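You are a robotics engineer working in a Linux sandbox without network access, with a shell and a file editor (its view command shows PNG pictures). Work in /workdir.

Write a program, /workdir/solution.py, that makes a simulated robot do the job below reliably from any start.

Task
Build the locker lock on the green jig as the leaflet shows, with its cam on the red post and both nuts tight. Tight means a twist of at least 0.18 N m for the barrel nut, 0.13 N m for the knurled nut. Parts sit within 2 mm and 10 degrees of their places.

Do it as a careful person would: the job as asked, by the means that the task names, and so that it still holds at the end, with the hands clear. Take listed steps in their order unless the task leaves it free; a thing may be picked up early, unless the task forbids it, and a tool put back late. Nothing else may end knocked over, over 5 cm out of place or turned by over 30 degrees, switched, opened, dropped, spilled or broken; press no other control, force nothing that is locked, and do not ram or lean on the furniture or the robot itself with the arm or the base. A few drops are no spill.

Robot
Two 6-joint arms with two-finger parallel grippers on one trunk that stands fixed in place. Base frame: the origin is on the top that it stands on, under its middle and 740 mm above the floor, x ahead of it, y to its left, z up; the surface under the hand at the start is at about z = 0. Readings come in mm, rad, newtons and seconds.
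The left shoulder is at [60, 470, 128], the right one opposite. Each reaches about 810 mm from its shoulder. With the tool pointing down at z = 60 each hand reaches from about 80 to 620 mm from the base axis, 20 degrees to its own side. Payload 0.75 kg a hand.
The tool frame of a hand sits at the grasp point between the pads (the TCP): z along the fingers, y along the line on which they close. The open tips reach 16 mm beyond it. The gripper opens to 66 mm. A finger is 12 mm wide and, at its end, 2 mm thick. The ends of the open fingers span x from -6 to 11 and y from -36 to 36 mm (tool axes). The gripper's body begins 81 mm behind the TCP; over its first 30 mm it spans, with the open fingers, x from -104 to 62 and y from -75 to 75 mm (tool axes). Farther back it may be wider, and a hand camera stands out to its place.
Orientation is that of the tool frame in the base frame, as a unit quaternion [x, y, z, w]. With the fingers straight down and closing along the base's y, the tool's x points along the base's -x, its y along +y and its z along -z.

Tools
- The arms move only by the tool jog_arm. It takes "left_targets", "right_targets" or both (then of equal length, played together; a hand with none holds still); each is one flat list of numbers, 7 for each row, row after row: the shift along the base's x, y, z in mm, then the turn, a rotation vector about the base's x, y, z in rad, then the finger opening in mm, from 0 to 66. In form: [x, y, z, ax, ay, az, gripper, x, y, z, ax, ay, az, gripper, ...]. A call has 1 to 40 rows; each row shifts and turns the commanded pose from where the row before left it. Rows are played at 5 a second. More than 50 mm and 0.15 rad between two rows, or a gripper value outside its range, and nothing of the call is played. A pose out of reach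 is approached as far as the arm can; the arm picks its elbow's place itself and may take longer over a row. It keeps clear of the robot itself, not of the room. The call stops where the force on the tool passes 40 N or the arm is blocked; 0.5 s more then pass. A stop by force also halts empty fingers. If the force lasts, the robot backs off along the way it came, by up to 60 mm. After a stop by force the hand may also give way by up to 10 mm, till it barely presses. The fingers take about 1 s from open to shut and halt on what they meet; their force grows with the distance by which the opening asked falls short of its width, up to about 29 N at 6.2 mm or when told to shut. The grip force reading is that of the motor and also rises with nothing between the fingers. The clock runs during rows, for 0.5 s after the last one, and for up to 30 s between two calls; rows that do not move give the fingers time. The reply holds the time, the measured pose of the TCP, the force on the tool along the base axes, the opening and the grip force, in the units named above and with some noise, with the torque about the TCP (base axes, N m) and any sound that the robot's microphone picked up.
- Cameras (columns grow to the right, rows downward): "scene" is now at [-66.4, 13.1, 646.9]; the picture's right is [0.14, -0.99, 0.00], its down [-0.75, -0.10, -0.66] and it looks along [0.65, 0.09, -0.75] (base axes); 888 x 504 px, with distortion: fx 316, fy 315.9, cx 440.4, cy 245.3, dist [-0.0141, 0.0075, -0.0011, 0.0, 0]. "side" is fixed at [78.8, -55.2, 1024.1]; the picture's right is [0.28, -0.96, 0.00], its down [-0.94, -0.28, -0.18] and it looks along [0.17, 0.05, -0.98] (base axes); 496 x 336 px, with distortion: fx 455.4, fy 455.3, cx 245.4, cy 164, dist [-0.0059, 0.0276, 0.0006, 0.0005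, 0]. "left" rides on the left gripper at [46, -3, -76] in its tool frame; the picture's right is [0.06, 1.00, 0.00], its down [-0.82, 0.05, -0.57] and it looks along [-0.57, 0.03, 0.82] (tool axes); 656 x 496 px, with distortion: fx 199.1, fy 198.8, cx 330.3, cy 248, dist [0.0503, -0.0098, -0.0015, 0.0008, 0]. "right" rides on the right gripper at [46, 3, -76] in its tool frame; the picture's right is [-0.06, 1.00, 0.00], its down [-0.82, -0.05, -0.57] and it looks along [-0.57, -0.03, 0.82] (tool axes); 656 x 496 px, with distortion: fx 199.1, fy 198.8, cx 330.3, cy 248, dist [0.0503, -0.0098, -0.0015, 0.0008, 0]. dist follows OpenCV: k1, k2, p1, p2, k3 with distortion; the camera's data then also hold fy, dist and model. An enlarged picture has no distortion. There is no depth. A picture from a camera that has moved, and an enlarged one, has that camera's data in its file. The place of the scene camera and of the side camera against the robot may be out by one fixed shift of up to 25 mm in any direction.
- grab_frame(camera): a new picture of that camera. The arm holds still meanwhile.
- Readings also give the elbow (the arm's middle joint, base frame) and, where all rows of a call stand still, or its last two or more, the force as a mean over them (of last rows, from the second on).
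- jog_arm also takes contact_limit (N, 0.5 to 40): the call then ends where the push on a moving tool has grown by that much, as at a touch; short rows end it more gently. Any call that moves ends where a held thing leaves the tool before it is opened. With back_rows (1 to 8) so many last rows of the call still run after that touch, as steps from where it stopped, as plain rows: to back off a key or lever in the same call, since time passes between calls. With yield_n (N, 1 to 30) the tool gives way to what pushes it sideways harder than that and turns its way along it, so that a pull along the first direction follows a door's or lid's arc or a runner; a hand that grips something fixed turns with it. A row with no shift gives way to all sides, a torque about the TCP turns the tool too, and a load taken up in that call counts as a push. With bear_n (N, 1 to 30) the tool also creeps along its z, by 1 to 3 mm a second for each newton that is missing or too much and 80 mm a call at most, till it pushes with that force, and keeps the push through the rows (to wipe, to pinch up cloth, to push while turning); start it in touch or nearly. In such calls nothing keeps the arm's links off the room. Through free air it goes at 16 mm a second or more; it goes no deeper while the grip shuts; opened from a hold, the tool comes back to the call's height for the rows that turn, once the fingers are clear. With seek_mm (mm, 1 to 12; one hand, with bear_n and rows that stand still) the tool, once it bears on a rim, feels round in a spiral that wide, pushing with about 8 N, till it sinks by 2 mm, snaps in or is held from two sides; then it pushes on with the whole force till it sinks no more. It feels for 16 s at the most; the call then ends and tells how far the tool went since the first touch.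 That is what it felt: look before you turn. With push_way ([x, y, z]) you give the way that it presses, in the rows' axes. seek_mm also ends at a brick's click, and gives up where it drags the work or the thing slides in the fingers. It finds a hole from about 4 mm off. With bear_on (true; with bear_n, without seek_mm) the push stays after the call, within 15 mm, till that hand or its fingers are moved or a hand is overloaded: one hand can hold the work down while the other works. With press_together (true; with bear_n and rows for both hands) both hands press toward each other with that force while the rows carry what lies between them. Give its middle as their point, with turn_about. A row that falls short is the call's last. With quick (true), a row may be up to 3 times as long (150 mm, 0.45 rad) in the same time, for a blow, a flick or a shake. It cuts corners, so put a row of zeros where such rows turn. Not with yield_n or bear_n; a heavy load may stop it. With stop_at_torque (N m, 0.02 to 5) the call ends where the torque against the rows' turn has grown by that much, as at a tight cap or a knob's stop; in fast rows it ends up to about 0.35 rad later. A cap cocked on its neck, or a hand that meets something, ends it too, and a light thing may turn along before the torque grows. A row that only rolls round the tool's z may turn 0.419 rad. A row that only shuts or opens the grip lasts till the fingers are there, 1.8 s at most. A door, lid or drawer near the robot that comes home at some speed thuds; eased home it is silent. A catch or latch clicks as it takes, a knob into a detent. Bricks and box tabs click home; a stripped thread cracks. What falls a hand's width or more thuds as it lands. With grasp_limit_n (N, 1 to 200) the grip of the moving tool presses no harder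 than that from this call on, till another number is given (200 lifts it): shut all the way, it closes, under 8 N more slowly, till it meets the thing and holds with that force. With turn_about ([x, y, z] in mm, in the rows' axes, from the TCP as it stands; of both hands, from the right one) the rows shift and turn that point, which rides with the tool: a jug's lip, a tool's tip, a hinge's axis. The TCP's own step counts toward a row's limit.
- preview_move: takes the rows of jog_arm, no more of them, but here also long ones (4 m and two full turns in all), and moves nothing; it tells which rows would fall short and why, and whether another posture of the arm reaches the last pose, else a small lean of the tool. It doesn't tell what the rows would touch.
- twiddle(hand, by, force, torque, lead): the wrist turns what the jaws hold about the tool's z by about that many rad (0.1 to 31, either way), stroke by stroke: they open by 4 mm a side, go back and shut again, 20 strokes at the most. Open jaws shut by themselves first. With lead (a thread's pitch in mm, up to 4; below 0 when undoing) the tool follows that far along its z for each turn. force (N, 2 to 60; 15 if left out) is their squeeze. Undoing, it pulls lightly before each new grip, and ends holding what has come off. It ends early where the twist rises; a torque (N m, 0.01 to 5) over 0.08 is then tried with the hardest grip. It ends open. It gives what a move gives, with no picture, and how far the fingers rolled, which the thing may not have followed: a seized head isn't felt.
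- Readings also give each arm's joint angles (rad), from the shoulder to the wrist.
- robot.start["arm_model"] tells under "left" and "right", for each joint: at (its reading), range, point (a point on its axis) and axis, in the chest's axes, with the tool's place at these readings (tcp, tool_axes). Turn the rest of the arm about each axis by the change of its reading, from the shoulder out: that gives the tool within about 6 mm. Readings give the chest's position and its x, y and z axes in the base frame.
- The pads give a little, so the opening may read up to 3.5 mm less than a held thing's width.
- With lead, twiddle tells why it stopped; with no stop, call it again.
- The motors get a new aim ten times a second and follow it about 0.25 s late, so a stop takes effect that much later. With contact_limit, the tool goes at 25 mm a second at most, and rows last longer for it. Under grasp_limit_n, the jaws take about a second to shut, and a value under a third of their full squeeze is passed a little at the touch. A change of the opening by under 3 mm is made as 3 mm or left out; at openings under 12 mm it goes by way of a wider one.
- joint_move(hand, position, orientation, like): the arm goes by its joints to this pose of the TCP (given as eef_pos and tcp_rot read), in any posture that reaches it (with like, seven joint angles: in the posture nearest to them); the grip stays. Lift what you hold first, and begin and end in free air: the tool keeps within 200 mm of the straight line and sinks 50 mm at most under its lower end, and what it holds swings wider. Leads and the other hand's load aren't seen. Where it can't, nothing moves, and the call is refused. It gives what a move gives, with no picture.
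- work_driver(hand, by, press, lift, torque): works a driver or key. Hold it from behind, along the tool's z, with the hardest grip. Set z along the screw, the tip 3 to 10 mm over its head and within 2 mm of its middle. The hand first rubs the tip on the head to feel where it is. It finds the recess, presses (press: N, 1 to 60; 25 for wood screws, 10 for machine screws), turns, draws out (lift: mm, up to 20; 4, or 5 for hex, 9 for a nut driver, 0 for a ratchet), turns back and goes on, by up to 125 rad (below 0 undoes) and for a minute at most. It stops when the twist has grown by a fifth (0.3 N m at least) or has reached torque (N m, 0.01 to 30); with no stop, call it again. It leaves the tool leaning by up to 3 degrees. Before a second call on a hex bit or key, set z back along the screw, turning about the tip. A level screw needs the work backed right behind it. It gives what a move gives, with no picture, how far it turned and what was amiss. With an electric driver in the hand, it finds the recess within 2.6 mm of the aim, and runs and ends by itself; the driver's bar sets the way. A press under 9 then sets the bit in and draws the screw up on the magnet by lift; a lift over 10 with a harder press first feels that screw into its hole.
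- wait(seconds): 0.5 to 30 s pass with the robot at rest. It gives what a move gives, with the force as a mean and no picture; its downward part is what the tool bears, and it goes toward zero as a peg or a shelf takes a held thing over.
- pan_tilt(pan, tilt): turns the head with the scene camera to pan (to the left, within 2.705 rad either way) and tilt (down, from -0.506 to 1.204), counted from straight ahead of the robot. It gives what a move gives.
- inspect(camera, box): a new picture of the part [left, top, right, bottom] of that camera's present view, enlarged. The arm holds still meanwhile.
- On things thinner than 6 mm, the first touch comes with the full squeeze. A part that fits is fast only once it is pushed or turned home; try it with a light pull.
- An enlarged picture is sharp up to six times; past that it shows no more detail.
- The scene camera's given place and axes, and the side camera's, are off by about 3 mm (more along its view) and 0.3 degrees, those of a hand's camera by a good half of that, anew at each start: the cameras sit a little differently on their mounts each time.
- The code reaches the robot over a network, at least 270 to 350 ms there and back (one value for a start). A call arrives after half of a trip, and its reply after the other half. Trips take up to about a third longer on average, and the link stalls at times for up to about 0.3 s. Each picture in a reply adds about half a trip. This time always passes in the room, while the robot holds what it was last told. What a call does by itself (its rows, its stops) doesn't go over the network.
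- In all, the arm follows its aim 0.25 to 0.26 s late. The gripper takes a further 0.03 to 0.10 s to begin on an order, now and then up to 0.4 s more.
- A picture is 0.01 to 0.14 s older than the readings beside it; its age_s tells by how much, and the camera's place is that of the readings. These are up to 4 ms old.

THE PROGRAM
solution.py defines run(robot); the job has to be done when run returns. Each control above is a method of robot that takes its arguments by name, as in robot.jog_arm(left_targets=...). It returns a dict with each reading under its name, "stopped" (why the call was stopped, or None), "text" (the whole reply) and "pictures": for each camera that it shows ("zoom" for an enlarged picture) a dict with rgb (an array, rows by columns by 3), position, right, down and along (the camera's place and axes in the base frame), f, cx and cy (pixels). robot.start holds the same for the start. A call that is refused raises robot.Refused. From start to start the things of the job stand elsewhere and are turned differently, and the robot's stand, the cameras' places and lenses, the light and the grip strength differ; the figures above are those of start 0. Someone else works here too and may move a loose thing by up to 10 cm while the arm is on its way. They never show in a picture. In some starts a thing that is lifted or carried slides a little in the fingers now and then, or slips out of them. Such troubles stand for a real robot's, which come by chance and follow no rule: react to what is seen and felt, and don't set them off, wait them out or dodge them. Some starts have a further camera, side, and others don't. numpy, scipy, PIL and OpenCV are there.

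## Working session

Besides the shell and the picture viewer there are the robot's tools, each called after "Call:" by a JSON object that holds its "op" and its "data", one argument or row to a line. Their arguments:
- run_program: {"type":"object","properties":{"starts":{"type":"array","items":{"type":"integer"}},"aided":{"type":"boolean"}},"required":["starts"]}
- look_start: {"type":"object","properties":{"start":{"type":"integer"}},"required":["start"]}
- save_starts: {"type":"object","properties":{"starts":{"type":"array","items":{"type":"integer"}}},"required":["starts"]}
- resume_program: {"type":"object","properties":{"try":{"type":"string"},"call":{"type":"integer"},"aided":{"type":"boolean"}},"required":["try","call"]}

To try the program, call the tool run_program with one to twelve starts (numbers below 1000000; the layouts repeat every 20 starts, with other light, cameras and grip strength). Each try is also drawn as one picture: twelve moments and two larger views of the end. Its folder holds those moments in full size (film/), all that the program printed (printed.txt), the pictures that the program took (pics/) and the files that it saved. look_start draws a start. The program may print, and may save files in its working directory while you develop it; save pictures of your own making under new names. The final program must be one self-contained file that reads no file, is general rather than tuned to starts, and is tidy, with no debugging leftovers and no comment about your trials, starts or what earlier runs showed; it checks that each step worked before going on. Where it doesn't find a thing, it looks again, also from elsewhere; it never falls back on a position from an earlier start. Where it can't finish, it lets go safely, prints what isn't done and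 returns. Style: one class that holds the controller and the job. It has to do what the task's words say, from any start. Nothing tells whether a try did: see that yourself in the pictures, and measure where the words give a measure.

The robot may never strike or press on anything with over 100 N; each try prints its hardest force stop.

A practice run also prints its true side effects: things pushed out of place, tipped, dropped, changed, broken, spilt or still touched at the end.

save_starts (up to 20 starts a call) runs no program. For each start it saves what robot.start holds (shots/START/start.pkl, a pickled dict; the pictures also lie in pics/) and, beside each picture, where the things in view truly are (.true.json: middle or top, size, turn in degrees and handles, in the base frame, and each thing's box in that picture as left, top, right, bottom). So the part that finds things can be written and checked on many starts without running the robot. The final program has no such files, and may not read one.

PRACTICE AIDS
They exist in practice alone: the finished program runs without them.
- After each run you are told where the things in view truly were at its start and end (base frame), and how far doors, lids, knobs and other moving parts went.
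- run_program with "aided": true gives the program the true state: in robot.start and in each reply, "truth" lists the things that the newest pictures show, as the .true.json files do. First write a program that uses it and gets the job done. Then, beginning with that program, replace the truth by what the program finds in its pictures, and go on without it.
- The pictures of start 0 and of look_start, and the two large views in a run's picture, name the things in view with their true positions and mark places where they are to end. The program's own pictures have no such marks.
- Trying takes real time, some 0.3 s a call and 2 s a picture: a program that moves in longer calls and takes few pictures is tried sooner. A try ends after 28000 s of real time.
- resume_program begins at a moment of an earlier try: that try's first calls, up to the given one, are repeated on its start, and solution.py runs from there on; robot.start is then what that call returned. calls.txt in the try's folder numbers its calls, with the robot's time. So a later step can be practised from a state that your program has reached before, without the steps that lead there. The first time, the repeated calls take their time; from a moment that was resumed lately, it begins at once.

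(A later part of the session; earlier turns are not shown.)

```bash
cd /workdir && wc -l src/* && cat tools/build.py
```

```text
  244 src/a_geom.py
  145 src/b_models.py
  256 src/c_vision.py
   41 src/d_arm.py
  186 src/e_class.py
  254 src/f_plan.py
  449 src/g_job.py
 1575 total
"""build.py [experiment.py]  -> debug build ; build.py final -> clean build"""
import sys,glob,re
src=''.join(open(f).read() for f in sorted(glob.glob('/workdir/src/*.py')))
if sys.argv[1:2]==['final']:
    out=''.join(l for l in src.splitlines(True) if not l.rstrip().endswith('#D'))
else:
    out=src+'\n\n'+open('/workdir/tools/debug.py').read()+'\n'+(open(sys.argv[1]).read() if sys.argv[1:] else 'def job(robot): LockBuilder(robot).run()\n')+'''
def run(robot):
    robot=Spy(robot)
    try: job(robot)
    except BaseException:
        import traceback; dbg(traceback.format_exc()); print('END:',traceback.format_exc().splitlines()[-1][:150])
    finally: robot.save()
'''
compile(out,'solution.py','exec'); open('/workdir/solution.py','w').write(out); print(len(out.splitlines()),'lines')

import symtable,builtins
top=symtable.symtable(out,'s','exec'); G={x.get_name() for x in top.get_symbols() if x.is_assigned() or x.is_imported()}|set(dir(builtins))
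def walk(t):
    for x in t.get_symbols():
        if x.is_global() and x.is_referenced() and x.get_name() not in G: print('UNDEFINED',x.get_name(),'in',t.get_name())
    for c in t.get_children(): walk(c)
walk(top)
for m in set(re.findall(r'self\.(\w+)\(',out)):
    if f'def {m}(' not in out: print('NO METHOD',m)
for m in re.findall(r'def (\w+)\(',src):
    if len(re.findall(r'\b'+m+r'\b',src))<2 and m!='__init__': print('UNUSED',m)

import os,tempfile,pickle,runpy
if len(sys.argv)==1 or sys.argv[1]=='final':
    os.chdir(tempfile.mkdtemp())
    class R:
        start=pickle.load(open('/workdir/shots/0/start.pkl','rb')); n=0
        class Refused(Exception): pass
        def __getattr__(s,n):
            def f(**k):
                R.n+=1
                if R.n>5: raise KeyboardInterrupt('smoke ok')
                return {'stopped':None,'text':'',**R.start}
            return f
    try: runpy.run_path('/workdir/solution.py')['run'](R())
    except KeyboardInterrupt as e: print(e)
```

```bash
cd /workdir && cat src/a_geom.py src/b_models.py
```

```text
"""Builds the locker lock on its jig.

Every thing is known by a model of stacked prisms and is located by fitting the model's edges to
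enlarged pictures. The scene camera finds the parts; the hand cameras guide picking and fitting.
Lengths are in mm, angles in rad, and a pose is a 4 x 4 matrix.
"""
from types import SimpleNamespace as Record

import cv2
import numpy as np
from scipy.optimize import least_squares
from scipy.spatial.transform import Rotation

DEG = np.pi / 180
UP = np.array([0.0, 0.0, 1.0])


# ---------------------------------------------------------------- poses

def pose(place=(0, 0, 0), turn=(0, 0, 0)):
    result = np.eye(4)
    result[:3, :3] = cv2.Rodrigues(np.array(turn, float))[0]
    result[:3, 3] = place
    return result


def spin(angle):
    return pose(turn=(0, 0, angle))


def rise(height):
    return pose((0, 0, height))


def inv(frame):
    result = np.eye(4)
    result[:3, :3] = frame[:3, :3].T
    result[:3, 3] = -frame[:3, 3] @ frame[:3, :3]
    return result


def apply(frame, points):
    return np.asarray(points, float) @ frame[:3, :3].T + frame[:3, 3]


def moved(frame, step):
    """The frame shifted by step[:3] and turned about its own origin by step[3:]."""
    result = pose(frame[:3, 3] + step[:3], step[3:])
    result[:3, :3] = result[:3, :3] @ frame[:3, :3]
    return result


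def gap(start, end):
    """The step that moves one frame onto another."""
    turn = Rotation.from_matrix(end[:3, :3] @ start[:3, :3].T).as_rotvec()
    return np.concatenate([end[:3, 3] - start[:3, 3], turn])


def norm(vectors):
    return np.linalg.norm(vectors, axis=-1)


def unit(vectors):
    return vectors / np.maximum(norm(vectors), 1e-9)[..., None]


def wrap(angle, period=2 * np.pi):
    return (angle + period / 2) % period - period / 2


def yaw_of(frame):
    return np.arctan2(frame[1, 0] - frame[0, 1], frame[0, 0] + frame[1, 1])


def tilt_of(frame):
    return np.arccos(np.clip(frame[2, 2], -1, 1))


def heading(angle):
    return np.stack([np.cos(angle), np.sin(angle), 0 * np.asarray(angle)], -1)


# ---------------------------------------------------------------- shapes

def outline(radius=np.inf, flats=(), at=(0, 0), corner=0.0):
    """A convex outline: a disc cut by flats (direction, distance), with corners rounded so much."""
    flats = np.array(flats, float).reshape(-1, 2)
    at = np.array([*at, 0.0])
    normals = heading(flats[:, 0])
    return Record(radius=radius, at=at, corner=corner, normals=normals, limits=flats[:, 1] + normals @ at)


def oblong(length, width, at=(0, 0), corner=0.0):
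    return outline(flats=[(k * np.pi / 2, (width if k % 2 else length) / 2) for k in range(4)], at=at, corner=corner)


def hexagon(across, at=(0, 0), turn=0.0):
    return outline(flats=[(turn + k * np.pi / 3, across / 2) for k in range(6)], at=at)


def double_d(radius, across):
    return outline(radius, [(np.pi / 2, across / 2), (-np.pi / 2, across / 2)])


def prism(low, high, shape, holes=(), chamfer=0.0, bevel=0.0, trust=1.0):
    """An upright solid. A chamfer cuts its top edge, a bevel rounds all; trust weighs its edges."""
    return Record(low=low, high=high, shape=shape, holes=holes, chamfer=chamfer, bevel=bevel, trust=trust,
                  normals=np.vstack([shape.normals, UP, -UP]), limits=np.r_[shape.limits, high - chamfer, -low])


def beyond(shape, points):
    """How far the points lie outside an outline, seen from above."""
    result = norm((points - shape.at)[..., :2]) - shape.radius
    if len(shape.limits):
        result = np.maximum(result, (points @ shape.normals.T - shape.limits).max(-1))
    return result


def trace(shape, step):
    """Points along an outline with their outward normals, and its sharp corners."""
    points, normals, corners = [], [], []
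    if np.isfinite(shape.radius):
        count = max(16, 4 * int(np.pi * shape.radius / step / 2))
        out = heading((np.arange(count) + 0.5) * 2 * np.pi / count)
        out = out[beyond(shape, shape.at + shape.radius * out) < 1e-6]
        points.append(shape.at + shape.radius * out)
        normals.append(out)
    depths = shape.limits - shape.normals @ shape.at
    for out, depth in zip(shape.normals, depths):
        along = np.cross(UP, out)
        ahead = shape.normals @ along > 1e-6
        ends = (depths - depth * shape.normals @ out)[ahead] / (shape.normals @ along)[ahead]
        half = min([np.sqrt(shape.radius ** 2 - depth ** 2), *ends])
        count = max(2, int(2 * (half - shape.corner) / step + 0.37))
        places = ((np.arange(count) + 0.5) / count * 2 - 1) * (half - shape.corner)
        points.append(shape.at + depth * out + places[:, None] * along)
        normals.append(np.tile(out, (count, 1)))
        if not shape.corner and not np.isfinite(shape.radius):
            corners.append(shape.at + depth * out + half * along)
    return np.vstack(points), np.vstack(normals), corners


def body(step, *prisms):
    """A model: its prisms, and points along their level edges with the normals of both faces."""
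    rows = []

    def ring(points, height, walls, face, solid, rounded=False):
        same = np.ones((len(points), 1))
        centres = points + height * UP - solid.bevel * (walls + face * UP)
        rows.append(np.hstack([centres, walls, same * [face, solid.bevel, rounded or solid.bevel > 0, solid.trust]]))

    for solid in prisms:
        points, walls, solid.corners = trace(solid.shape, step)
        ring(points, solid.low, walls, -1, solid)
        ring(points - solid.chamfer * walls, solid.high, walls, 1, solid)
        if solid.chamfer:
            ring(points, solid.high - solid.chamfer, walls, 1, solid, rounded=True)
        for hole in solid.holes:
            points, walls, _ = trace(hole, step)
            ring(points, solid.low, -walls, -1, solid)
            ring(points, solid.high, -walls, 1, solid)
    rows = np.vstack(rows)
    keep = rows[:, 9] > 0
    for solid in prisms:
        flush = np.where(rows[:, 6] > 0, solid.high, solid.low) == rows[:, 2]
        inside = beyond(solid.shape, rows[:, :3] + 0.05 * rows[:, 3:6]) < -solid.chamfer
        for hole in solid.holes:
            inside &= beyond(hole, rows[:, :3] + 0.05 * rows[:, 3:6]) > 0
            keep &= ~((np.where(rows[:, 6] > 0, solid.low, solid.high) == rows[:, 2])
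                      & (np.abs(beyond(hole, rows[:, :3])) < 0.01))
        keep &= ~(flush & inside)
    rows = rows[keep]
    return Record(prisms=prisms, step=step, points=rows[:, :3], walls=rows[:, 3:6], faces=rows[:, 6],
                  bevels=rows[:, 7], rounded=rows[:, 8] > 0, trust=rows[:, 9],
                  height=max(solid.high for solid in prisms))


def crossing(shape, normals, limits, points, rays, grow):
    """Where the rays enter and leave a convex solid, as shares of their lengths."""
    enter, leave = np.zeros(len(points)), np.ones(len(points))
    if len(limits):
        speed = rays @ normals.T + 1e-12
        at = (limits + grow - points @ normals.T) / speed
        enter = np.maximum(enter, np.where(speed < 0, at, 0).max(1))
        leave = np.minimum(leave, np.where(speed > 0, at, 1).min(1))
    if np.isfinite(shape.radius):
        start, flat = (points - shape.at)[:, :2], rays[:, :2]
        square = (flat ** 2).sum(1) + 1e-12
        middle = -(start * flat).sum(1) / square
        half = np.sqrt(np.maximum(middle ** 2 - ((start ** 2).sum(1) - (shape.radius + grow) ** 2) / square, 0))
        enter, leave = np.maximum(enter, middle - half), np.minimum(leave, middle + half)
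    return enter, leave


def hidden(model, points, eye, grow):
    """Which points the model, grown by so much, hides from the eye."""
    result = np.zeros(len(points), bool)
    rays = eye - points
    for solid in model.prisms:
        enter, leave = crossing(solid.shape, solid.normals, solid.limits, points, rays, grow - 0.5 * solid.bevel)
        hit = leave > enter
        for hole in solid.holes:
            first, last = crossing(hole, hole.normals, hole.limits, points, rays, -grow)
            hit &= (enter < first) | (leave > last)
        result |= hit
    return result


def edges(model, eye):
    """The model's edges that the eye sees: points, directions and weights."""
    sight = unit(eye - model.points)
    along = np.cross(UP, model.walls)
    faces = model.faces[:, None] * UP
    wall_seen, face_seen = (sight * model.walls).sum(1), (sight * faces).sum(1)
    out = unit(np.cross(along, sight))
    out *= np.sign((out * (model.walls + faces)).sum(1))[:, None]
    keep = np.where(model.rounded, wall_seen * face_seen < 0, (wall_seen > 0) | (face_seen > 0))
    points, directions = [(model.points + model.bevels[:, None] * out)[keep]], [along[keep]]
    weights = [model.trust[keep]]
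    for solid in model.prisms:
        shape, feet = solid.shape, np.reshape(solid.corners, (-1, 3))
        count = int((solid.high - solid.chamfer - solid.low) / model.step / 2 + 0.37)
        if not solid.trust or not count:
            continue
        to_eye = (eye - shape.at)[:2]
        if norm(to_eye) > shape.radius:
            sides = np.arctan2(to_eye[1], to_eye[0]) + np.array([-1, 1]) * np.arccos(shape.radius / norm(to_eye))
            feet = shape.at + shape.radius * heading(sides)
            feet = feet[beyond(shape, feet) < 1e-6]
        elif solid.bevel and len(feet):
            signs = np.sign(feet - shape.at)
            facing = (eye - feet) * signs
            out = unit(np.cross(UP, eye - feet))
            out *= np.sign((out * signs).sum(1))[:, None]
            feet = (feet + solid.bevel * (out - signs))[facing[:, 0] * facing[:, 1] < 0]
        heights = solid.low + (np.arange(count) + 0.5) / count * (solid.high - solid.chamfer - solid.low)
        points.append((feet[:, None] + heights[:, None] * UP).reshape(-1, 3))
        directions.append(np.tile(UP, (len(points[-1]), 1)))
        weights.append(np.full(len(points[-1]), solid.trust))
    points, directions, weights = np.vstack(points), np.vstack(directions), np.concatenate(weights)
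    seen = ~hidden(model, points, eye, -0.03)
    return points[seen], directions[seen], weights[seen]


# ---------------------------------------------------------------- things

# The jig's origin lies on the table under its pedestal, with x toward the red post.
JIG = body(
    2.0,
    prism(0, 8, oblong(104, 136, (10, 0)), bevel=1.8),
    prism(8, 50.3, oblong(9.76, 13.71, (50, 0))),
    prism(8, 27.9, outline(12.77)),
    prism(27.9, 37, oblong(7.76, 2.4)),
    *[prism(8, 11.9, hexagon(8.8, (x, y), np.pi / 2), chamfer=0.4) for x in (-31, 51) for y in (-56, 56)],
    *[prism(8, 33.6, oblong(27.6, 13.8, (0, y))) for y in (-46, 46)],
    *[prism(33.6, 40.9, outline(2.96, at=(0, y)), bevel=0.01) for y in (-46, 46)],
    *[prism(42.89, 42.9, outline(1.78, at=(0, y))) for y in (-46, 46)])

# A part's origin is the middle of its underside, with its axes as it sits on the jig.
PLUG = body(
    0.5,
    prism(0, 3, outline(10.5)),
    prism(3, 18.9, outline(8), bevel=0.01),
    prism(3, 20.89, outline(7.23), trust=0),
    prism(20.89, 20.9, outline(7.23)),
    prism(20.9, 25.7, oblong(8.13, 8.13)),
    prism(25.7, 35.2, outline(2.94), chamfer=0.95))
BARREL = body(
    0.6,
    prism(0, 2.7, outline(14.5), [outline(8.19)]),
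    prism(2.7, 14.45, double_d(10.96, 19.6), [outline(8.19)]),
    prism(14.45, 16.9, outline(10), [outline(8.19)]))
PLATE = body(1.2, prism(0, 2.5, oblong(44, 110, corner=5),
                        [double_d(11.22, 20.18), outline(3.26, at=(0, 46)), outline(3.26, at=(0, -46))]))
WASHER = body(0.7, prism(0, 2, outline(16), [outline(11.4)]))
NUT = body(0.7, prism(0, 7, hexagon(27), [outline(11.16)]))
DRIVE = body(0.6, prism(0, 2.1, outline(10.5), [oblong(8.52, 8.52)]))
CAM = body(0.8, prism(0, 3.2, outline(10.5), [oblong(8.52, 8.52)]), prism(0, 3.2, oblong(50.8, 19.07, (30.4, 0), 4)))
KNURL = body(0.6, prism(0, 8.9, outline(10.9), [outline(3.1)]))

BOARD = body(3.0, prism(0, 10, oblong(110, 170)))
# The leaflet's origin is the middle of its lower edge, with x up the sheet.
LEAFLET = body(6.0, prism(-1, 0, oblong(297, 420, (148.5, 0))), prism(-90, -2, oblong(297, 420, (148.5, 0)), trust=0))
LEAFLET_LEAN = pose(turn=(0, -62 * DEG, 0))
BLOCK = body(50.0, prism(-400, 0, oblong(2000, 2000)))

# The robot's own stand, in its base frame: the camera's mast and the feet of the arms.
STAND = [(body(8.0, solid), frame) for solid, frame in (
    (prism(0, 25, outline(53)), pose()),
    (prism(0, 55, oblong(68, 68)), pose()),
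    (prism(0, 400, outline(23)), pose((0, 0, 30), (0, -0.26, 0))),
    *[(solid, pose((60, y, 0))) for y in (-470, 470) for solid in (
        prism(0, 22, outline(103)), prism(0, 150, outline(66)), prism(0, 70, oblong(150, 110, (-130, 0))))])]


def make_part(name, model, period, tilts=(), jaws=None, flips=True, stand=0.0, pitch=0.0, torque=0.0, **facts):
    """A part with what is known of it.

    period: the turn after which it looks the same, 0 if it is round. tilts: those at which it may rest.
    jaws: the turns of the jaws against it that meet its flats. flips: either side may be up.
    stand: how high its stand holds it over its board. pitch, torque: of a nut; the torque is the reading
    to tighten it to, which includes the wrist's friction. seat: the height of its underside in the lock.
    entry: the height at which it can first catch. past: the height under which it has found its way.
    width, pinch, reach: how wide it is gripped, at which of its points, and with which of the tool's.
    tint: its colour, see tints().
    """
    middle = (model.points.min(0) + model.points.max(0)) / 2
    size = norm(model.points - middle).max()
    level = [spin(turn) for turn in np.arange(0, max(period * DEG - 0.01, 0.01), min(15 * DEG, 5.5 / size))]
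    askew = [spin(way) @ pose(turn=(0, tilt * DEG, 0)) @ turn for tilt in tilts
             for way in np.linspace(0, 2 * np.pi, int(20 * np.sin(tilt * DEG)) + 2, endpoint=False)
             for turn in level[::max(1, len(level) // 2)]]
    return Record(name=name, model=model, period=period * DEG, middle=middle, size=size, level=level,
                  askew=askew or level, points=model.points[::len(model.points) // 90], jaws=jaws, flips=flips,
                  stand=stand, pitch=pitch, torque=torque, **facts)


# In the leaflet's order.
PARTS = (
    make_part("plug", PLUG, 90, tilts=(25, 75, 99, 120), flips=False, seat=27.6, entry=39, past=31,
              width=16, pinch=(0, 0, 12), reach=(3.3, 0, 11), tint=(-0.4, 0.47)),
    make_part("barrel", BARREL, 180, tilts=(18, 36, 85, 106, 180), jaws=(0, 180), flips=False, seat=30.9, entry=49,
              past=34, width=19.6, pinch=(0, 0, 10), reach=(3.3, 0, 11), tint=(0.0, 0.04)),
    make_part("door plate", PLATE, 180, jaws=(90, 270), stand=10, seat=33.7, entry=47.8, past=37.5,
              width=44, pinch=(0, 0, 1.2), reach=(3.3, 0, 12.5), tint=(-0.44, 0.49)),
    make_part("large washer", WASHER, 0, tilts=(25,), stand=9, seat=36.1, entry=47.8, past=41,
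              width=32, pinch=(0, 0, 1), reach=(3.3, 0, 13), tint=(-0.04, 0.15)),
    make_part("barrel nut", NUT, 60, tilts=(25, 90), jaws=range(30, 360, 60), pitch=1.5, torque=0.40, seat=38.4,
              entry=47.8, past=47.5, width=27, pinch=(0, 0, 4), reach=(0, 0, 13.5), tint=(0.14, -0.5)),
    make_part("drive washer", DRIVE, 90, tilts=(30,), stand=9, seat=48.4, entry=53.6, past=51,
              width=21, pinch=(0, 0, 1), reach=(3.3, 0, 13), tint=(0.48, -0.29)),
    make_part("cam", CAM, 360, jaws=(0, 180), stand=9, seat=50.4, entry=53.6, past=52.2,
              width=19.1, pinch=(14, 0, 1.6), reach=(3.3, 0, 12.5), tint=(-0.08, 0.17)),
    make_part("knurled nut", KNURL, 0, tilts=(15, 35, 90), pitch=1.0, torque=0.30, seat=53.5, entry=63.1, past=61,
              width=21.8, pinch=(0, 0, 5), reach=(0, 0, 13.5), tint=(0.14, -0.55)))


def convex(*planes):
    """A model of one convex solid. Each plane is given by its outward normal and one of its points."""
    planes = np.array(planes, float)
    normals = unit(planes[:, 0])
    solid = Record(shape=outline(), holes=(), bevel=0, normals=normals, limits=(normals * planes[:, 1]).sum(1))
    return Record(prisms=[solid], halo=0.7)


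def lattice(*spans):
    return np.stack(np.meshgrid(*(np.linspace(low, high, int((high - low) / 22) + 2) for low, high in spans)),
                    -1).reshape(-1, 3)


# The gripper, in the tool frame.
DOWN = pose(turn=(0, np.pi, 0))
FINGERS = {side: convex(((0, -side, -0.06), (0, 0, 16)), ((0, side, 0.39), (0, 1.5 * side, 16)),
                        ((1, 0, 0.28), (8.2, 0, 16)), ((-1, 0, 0.39), (-1.7, 0, 16)), ((0, 0, 1), (0, 0, 16)))
           for side in (-1, 1)}
FINGER_POINTS = np.array([(x, y, 16 - back) for back in (0, 3, 6, 10, 15, 21, 28, 36, 45, 55, 66)
                          for x in np.linspace(-1.7 - 0.39 * back, 8.2 + 0.3 * back, 5)
                          for y in (0.06 * back, 1.5 + 0.39 * back)])
HAND_POINTS = np.vstack([lattice((-20, 20), (-75, 75), (-100, -76)), lattice((42, 62), (-7, 7), (-88, -74)),
                         lattice((-100, -60), (-22, 22), (-104, -90)), lattice((-113, -99), (-22, 22), (-135, -116)),
                         lattice((-38, 32), (-30, 30), (-140, -126)), lattice((-35, 35), (-35, 35), (-225, -211))])


def finger_points(*openings):
    one = np.vstack([FINGER_POINTS + (0, opening / 2, 0) for opening in openings])
    return np.vstack([one, one * (1, -1, 1)])


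def make_grip(part, turn, pitch=0.0):
    """The part's pose in the tool frame, with the jaws turned about its axis and the tool pitched off it."""
    return pose(part.reach, (0, pitch, 0)) @ inv(DOWN) @ spin(-turn) @ inv(pose(part.pinch))


def around(point, radius):
    return np.asarray(point) + radius * heading(np.arange(8) * np.pi / 4)


def distance(things, points):
    """How far each point lies outside the nearest of the things, which are (model, pose)."""
    result = np.full(points.shape[:-1], np.inf)
    for model, frame in things:
        local = apply(inv(frame), points)
        for solid in model.prisms:
            outside = np.maximum((local @ solid.normals.T - solid.limits).max(-1),
                                 norm((local - solid.shape.at)[..., :2]) - solid.shape.radius)
            result = np.minimum(result, outside)
    return result
```

```bash
cd /workdir && cat src/d_arm.py src/e_class.py
```

```text
# ---------------------------------------------------------------- arms

JOINTS = [0, 1, 3, 4, 5, 6]
WAIST, SHOULDER, ELBOW, FOREARM, WRIST, ROLL = range(6)
# How far the command must run ahead of each joint before its friction lets it move.
FRICTION = np.array([2, 17.5, 5, 4.5, 4.5, 3.5]) / 1000


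def make_chain(start, hand):
    """The arm's joints as the robot describes them."""
    model, chest = start["arm_model"][hand], np.array(start["chest position"])
    turn = Rotation.from_matrix(np.transpose(model["tool_axes"])).as_rotvec()
    return Record(zero=np.array(model["at"])[JOINTS], limits=np.array(model["range"])[JOINTS],
                  points=np.array(model["point"])[JOINTS] + chest, axes=unit(np.array(model["axis"])[JOINTS]),
                  tool=pose(model["tcp"] + chest, turn))


def forward(chain, joints, tip=np.eye(4)):
    """The pose of a frame that rides with the tool, and how fast each joint moves it."""
    frame, points, axes = np.eye(4), [], []
    for point, axis, angle in zip(chain.points, chain.axes, joints - chain.zero):
        points.append(apply(frame, point))
        axes.append(frame[:3, :3] @ axis)
        turn = pose(turn=axis * angle)
        turn[:3, 3] = point - turn[:3, :3] @ point
        frame = frame @ turn
    frame = frame @ chain.tool @ tip
    return frame, np.hstack([np.cross(axes, frame[:3, 3] - points), axes]).T


def inverse(chain, target, joints):
    """The joint angles near the given ones that put the tool at the target, or as near as they can."""
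    for _ in range(25):
        frame, rates = forward(chain, joints)
        step = np.linalg.lstsq(rates, gap(frame, target), rcond=1e-5)[0]
        joints = joints + step / max(1, np.abs(step).max() / 0.4)
        if np.abs(step).max() < 1e-4:
            break
    return joints


# ---------------------------------------------------------------- the job

HOVER = 42  # how far back from a grip the hand looks and waits
STUD = 63.1  # the height of the lock's top
ABOVE = 73  # the height at which a part is brought over the lock
SEATED = 1.4  # how far from its seat a part that sits right may seem
TURN_WEIGHT = np.repeat([1, 60], 3)  # makes one measure, in mm, of a shift and a turn


class LockBuilder:
    """Controls both arms and builds the lock.

    Poses are in the jig's frame unless said otherwise. A step that goes wrong raises RuntimeError.
    """

    def __init__(self, robot):
        self.robot = robot
        self.cameras = {name: make_view(picture) for name, picture in robot.start["pictures"].items()}
        self.head, self.scene_base = self.cameras["scene"].frame, np.eye(4)
        self.arms = [self.make_arm(hand) for hand in ("left", "right")]
        self.room, self.stand, self.leaflets, self.boards, self.stands = [], [], [], [], []
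        self.lying, self.fitted = {}, []
        self.fitter, self.tried, self.mistaken = None, [], []
        self.read(robot.start)
        for arm in self.arms:
            arm.command = arm.reading
            arm.mount = arm.given_mount = inv(arm.reading) @ self.cameras[arm.hand].frame

    def make_arm(self, hand):
        return Record(hand=hand, side=1 if hand == "left" else -1, chain=make_chain(self.robot.start, hand),
                      base=np.eye(4), offsets=np.zeros(6), bias=np.zeros(6), opening=66.0,
                      sightings=[], table=np.zeros(2), part=None, grip=np.eye(4), parked=False)

    # ------------------------------------------------------------ moving

    def read(self, reply):
        for arm in self.arms:
            turn = Rotation.from_quat(reply[arm.hand + "_tcp_rot"]).as_rotvec()
            arm.reading = pose(reply[arm.hand + "_eef_pos"], turn)
            joints = np.array(reply[arm.hand + "_joint angles"])[JOINTS]
            frame, rates = forward(arm.chain, joints)
            trust = rates.T / np.repeat([0.06, 0.0008], 3) ** 2
            arm.joints = joints + np.linalg.solve(trust @ rates + np.eye(6) / 0.0006 ** 2,
                                                  trust @ gap(frame, arm.reading))
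            arm.width = reply[arm.hand + "_grip_width"]
        return reply

    def tool(self, arm, joints=None):
        """Where the tool truly is at the present readings, or at the given ones."""
        return arm.base @ forward(arm.chain, (arm.joints if joints is None else joints) + arm.offsets)[0]

    def rates(self, arm, tip):
        rates = forward(arm.chain, arm.joints + arm.offsets, tip)[1]
        return np.kron(np.eye(2), arm.base[:3, :3]) @ rates

    def solve(self, arm, target):
        """The readings at which the tool truly is at the target, or None if it is out of reach."""
        chain, target = arm.chain, inv(arm.base) @ target
        before, after = chain.tool[:3, 3] - chain.points[WAIST], target[:3, 3] - chain.points[WAIST]
        swing = np.arctan2(np.cross(before, after) @ chain.axes[WAIST], before[:2] @ after[:2])
        joints = np.array([chain.zero[WAIST] + swing, 0.3, 1.6, 0, 1.2, 0])
        joints[ROLL] = arm.side * yaw_of(inv(target) @ forward(chain, joints)[0])
        joints = inverse(chain, target, joints)
        missed = norm(gap(forward(chain, joints)[0], target))
        joints = wrap(joints - arm.offsets)
        inside = (joints > chain.limits[:, 0] + 0.06) & (joints < chain.limits[:, 1] - 0.06)
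        return joints if missed < 0.01 and inside.all() and joints[ELBOW] > 0.3 and joints[WRIST] > 0.2 else None

    def jog(self, arm, steps, **options):
        """Plays steps of the commanded pose and keeps track of it."""
        rows = [value for step in steps for value in (*step.tolist(), arm.opening)]
        reply = self.read(self.robot.jog_arm(**{arm.hand + "_targets": rows}, **options))
        if said(reply): dbg('SAID', said(reply))  #D
        arm.parked = False
        for step in steps:
            arm.command = moved(arm.command, step)
        if reply["stopped"] or "out of reach" in reply["text"]:
            arm.command = forward(arm.chain, self.aim(arm, arm.joints))[0]
            if "torque grew" not in str(reply["stopped"]):
                raise RuntimeError(f"the {arm.hand} arm did not get there: {reply['stopped'] or 'out of reach'}")
        return reply

    def play(self, arm, aims, **options):
        """Sends the arm through these commanded joint angles."""
        steps, command = [], arm.command
        for aim in aims:
            step = gap(command, forward(arm.chain, aim)[0])
            count = int(max(norm(step[:3]) / 48, norm(step[3:]) / 0.145)) + 1
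            for _ in range(count):
                steps.append(np.r_[(step[:3] / count).round(1), (step[3:] / count).round(3)])
                command = moved(command, steps[-1])
        for first in range(0, len(steps), 40):
            self.jog(arm, steps[first:first + 40], **options)

    def roll(self, arm, angle, pace=0.4, **options):
        """Rolls the tool about its own axis."""
        count = int(abs(angle) / pace) + 1
        step = np.r_[0, 0, 0, arm.command[:3, 2] * angle / count].round(4)
        return self.jog(arm, [step] * count, **options)

    def reset_command(self, arm):
        """Gives the arm, in free air, a command that is known: the one that keeps it where it is."""
        aim = self.aim(arm, arm.joints)
        arm.command = forward(arm.chain, aim)[0]
        self.read(self.robot.joint_move(hand=arm.hand, position=arm.command[:3, 3].tolist(),
                                        orientation=Rotation.from_matrix(arm.command[:3, :3]).as_quat().tolist(),
                                        like=np.insert(aim, 2, 0).tolist()))

    def aim(self, arm, joints, change=0):
        """The command that, against sag and friction, brings the joints there by this change or holds them."""
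        wrist = apply(forward(arm.chain, joints)[0], (0, 0, -200)) - arm.chain.points[SHOULDER]
        sag = np.array([0, norm(wrist[:2]) * 4.7e-5, 0.0095, 0, 0, 0])
        return joints - sag + arm.bias + np.sign(change) * FRICTION

    def learn(self, arm, goal, gain):
        """Corrects the commands by how far the joints have come to rest from their goal."""
        arm.bias = np.clip(arm.bias + gain * np.clip(goal - arm.joints, -0.006, 0.006), -0.02, 0.02)

    def route(self, arm, goals, pace):
        """Joint angles along straight lines through the postures, at most pace mm apart."""
        if any(goal is None for goal in goals):
            raise RuntimeError(f"a pose is out of the {arm.hand} arm's reach")
        path = []
        for start, end in zip([arm.joints, *goals], goals):
            first, last = forward(arm.chain, start)[0], forward(arm.chain, end)[0]
            turn = np.abs(end - start)[[WAIST, FOREARM, ROLL]].sum()
            count = int(max(norm((last - first)[:3, 3]) / pace, turn / 0.12, norm((last - first)[:3, 2]) / 0.06)) + 1
            for share in np.arange(1, count + 1) / count:
                joints = start + share * (end - start)
                frame = forward(arm.chain, joints)[0]
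                frame[:3, 3] = first[:3, 3] + share * (last - first)[:3, 3]
                path.append(inverse(arm.chain, frame, joints))
        return path

    def follow(self, arm, path):
        ways, aims = np.zeros(6), []
        for before, joints in zip([arm.joints, *path], path):
            ways = np.clip(ways + joints - before, -0.003, 0.003)
            aims.append(self.aim(arm, joints, np.fix(ways / 0.002)))
        self.play(arm, aims + aims[-1:] * 2)
        self.learn(arm, path[-1], 0.1)
        dbg('  glide', len(aims), d6(gap(self.tool(arm, path[-1]), self.tool(arm))), (arm.bias * 1000).round())  #D

    def glide(self, arm, *targets, pace=20):
        """Moves the tool along straight lines through the poses."""
        self.follow(arm, self.route(arm, [self.solve(arm, target) for target in targets], pace))

    def correction(self, arm, target, tip, slack=0.25):
        """The change of as few joints as will do that brings the tip frame to the target."""
        error, rates = gap(self.tool(arm) @ tip, target), self.rates(arm, tip)
        change = np.linalg.solve(rates, error)
        rest = [joint for joint in (ELBOW, FOREARM) if abs(change[joint]) < 0.016]
        used = [WAIST, SHOULDER, WRIST, ROLL]
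        instead = np.linalg.solve(rates[[0, 1, 2, 5]][:, used], rates[[0, 1, 2, 5]][:, rest] @ change[rest])
        if np.abs(instead).max() < 0.045:
            change[used] += instead
            change[rest] = 0
        effects = np.abs(change) * np.maximum(norm(rates[:3].T), 30) * (1, 0.5, 1, 1, 1, 1)
        return np.where(effects > slack, change, 0)

    def steer(self, arm, target, tip=np.eye(4), slack=0.5):
        """Nudges the joints in free air till the tip frame, which rides with the tool, is at the target."""
        for attempt in range(8):
            error = gap(self.tool(arm) @ tip, target)
            if max(norm(error[:2]), abs(error[2]) / 1.5, 25 * norm(error[3:])) < slack * (1 + attempt / 10):
                break
            change = self.correction(arm, target, tip)
            goal = arm.joints + change
            self.play(arm, [self.aim(arm, goal, change)])
            self.learn(arm, goal, 0.15)
            dbg('  steer', (change * 1000).round(), ((arm.joints - goal) * 1000).round(), d6(gap(target, self.tool(arm) @ tip)))  #D

    def sink(self, arm, target, tip=np.eye(4)):
        """Lowers the tip frame in small steps to the target, or till something bears it."""
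        stalls = 0
        while (height := (self.tool(arm) @ tip - target)[2, 3]) > 0.5 and stalls < 2:
            step = min(height + 0.3, 2.0 + stalls)
            change = self.correction(arm, rise(height - step) @ target, tip)
            self.play(arm, [self.aim(arm, arm.joints + change, change)])
            stalls = stalls + 1 if (self.tool(arm) @ tip - target)[2, 3] > height - 0.35 else 0
            dbg('  sink', (change * 1000).round(), d6(gap(target, self.tool(arm) @ tip)), self.robot.last[arm.hand + '_force'][2])  #D

    def set_jaws(self, arm, opening, **options):
        arm.opening = float(np.clip(opening, 0, 66))
        self.play(arm, [self.aim(arm, arm.joints)] * (4 if opening else 7), **options)
```

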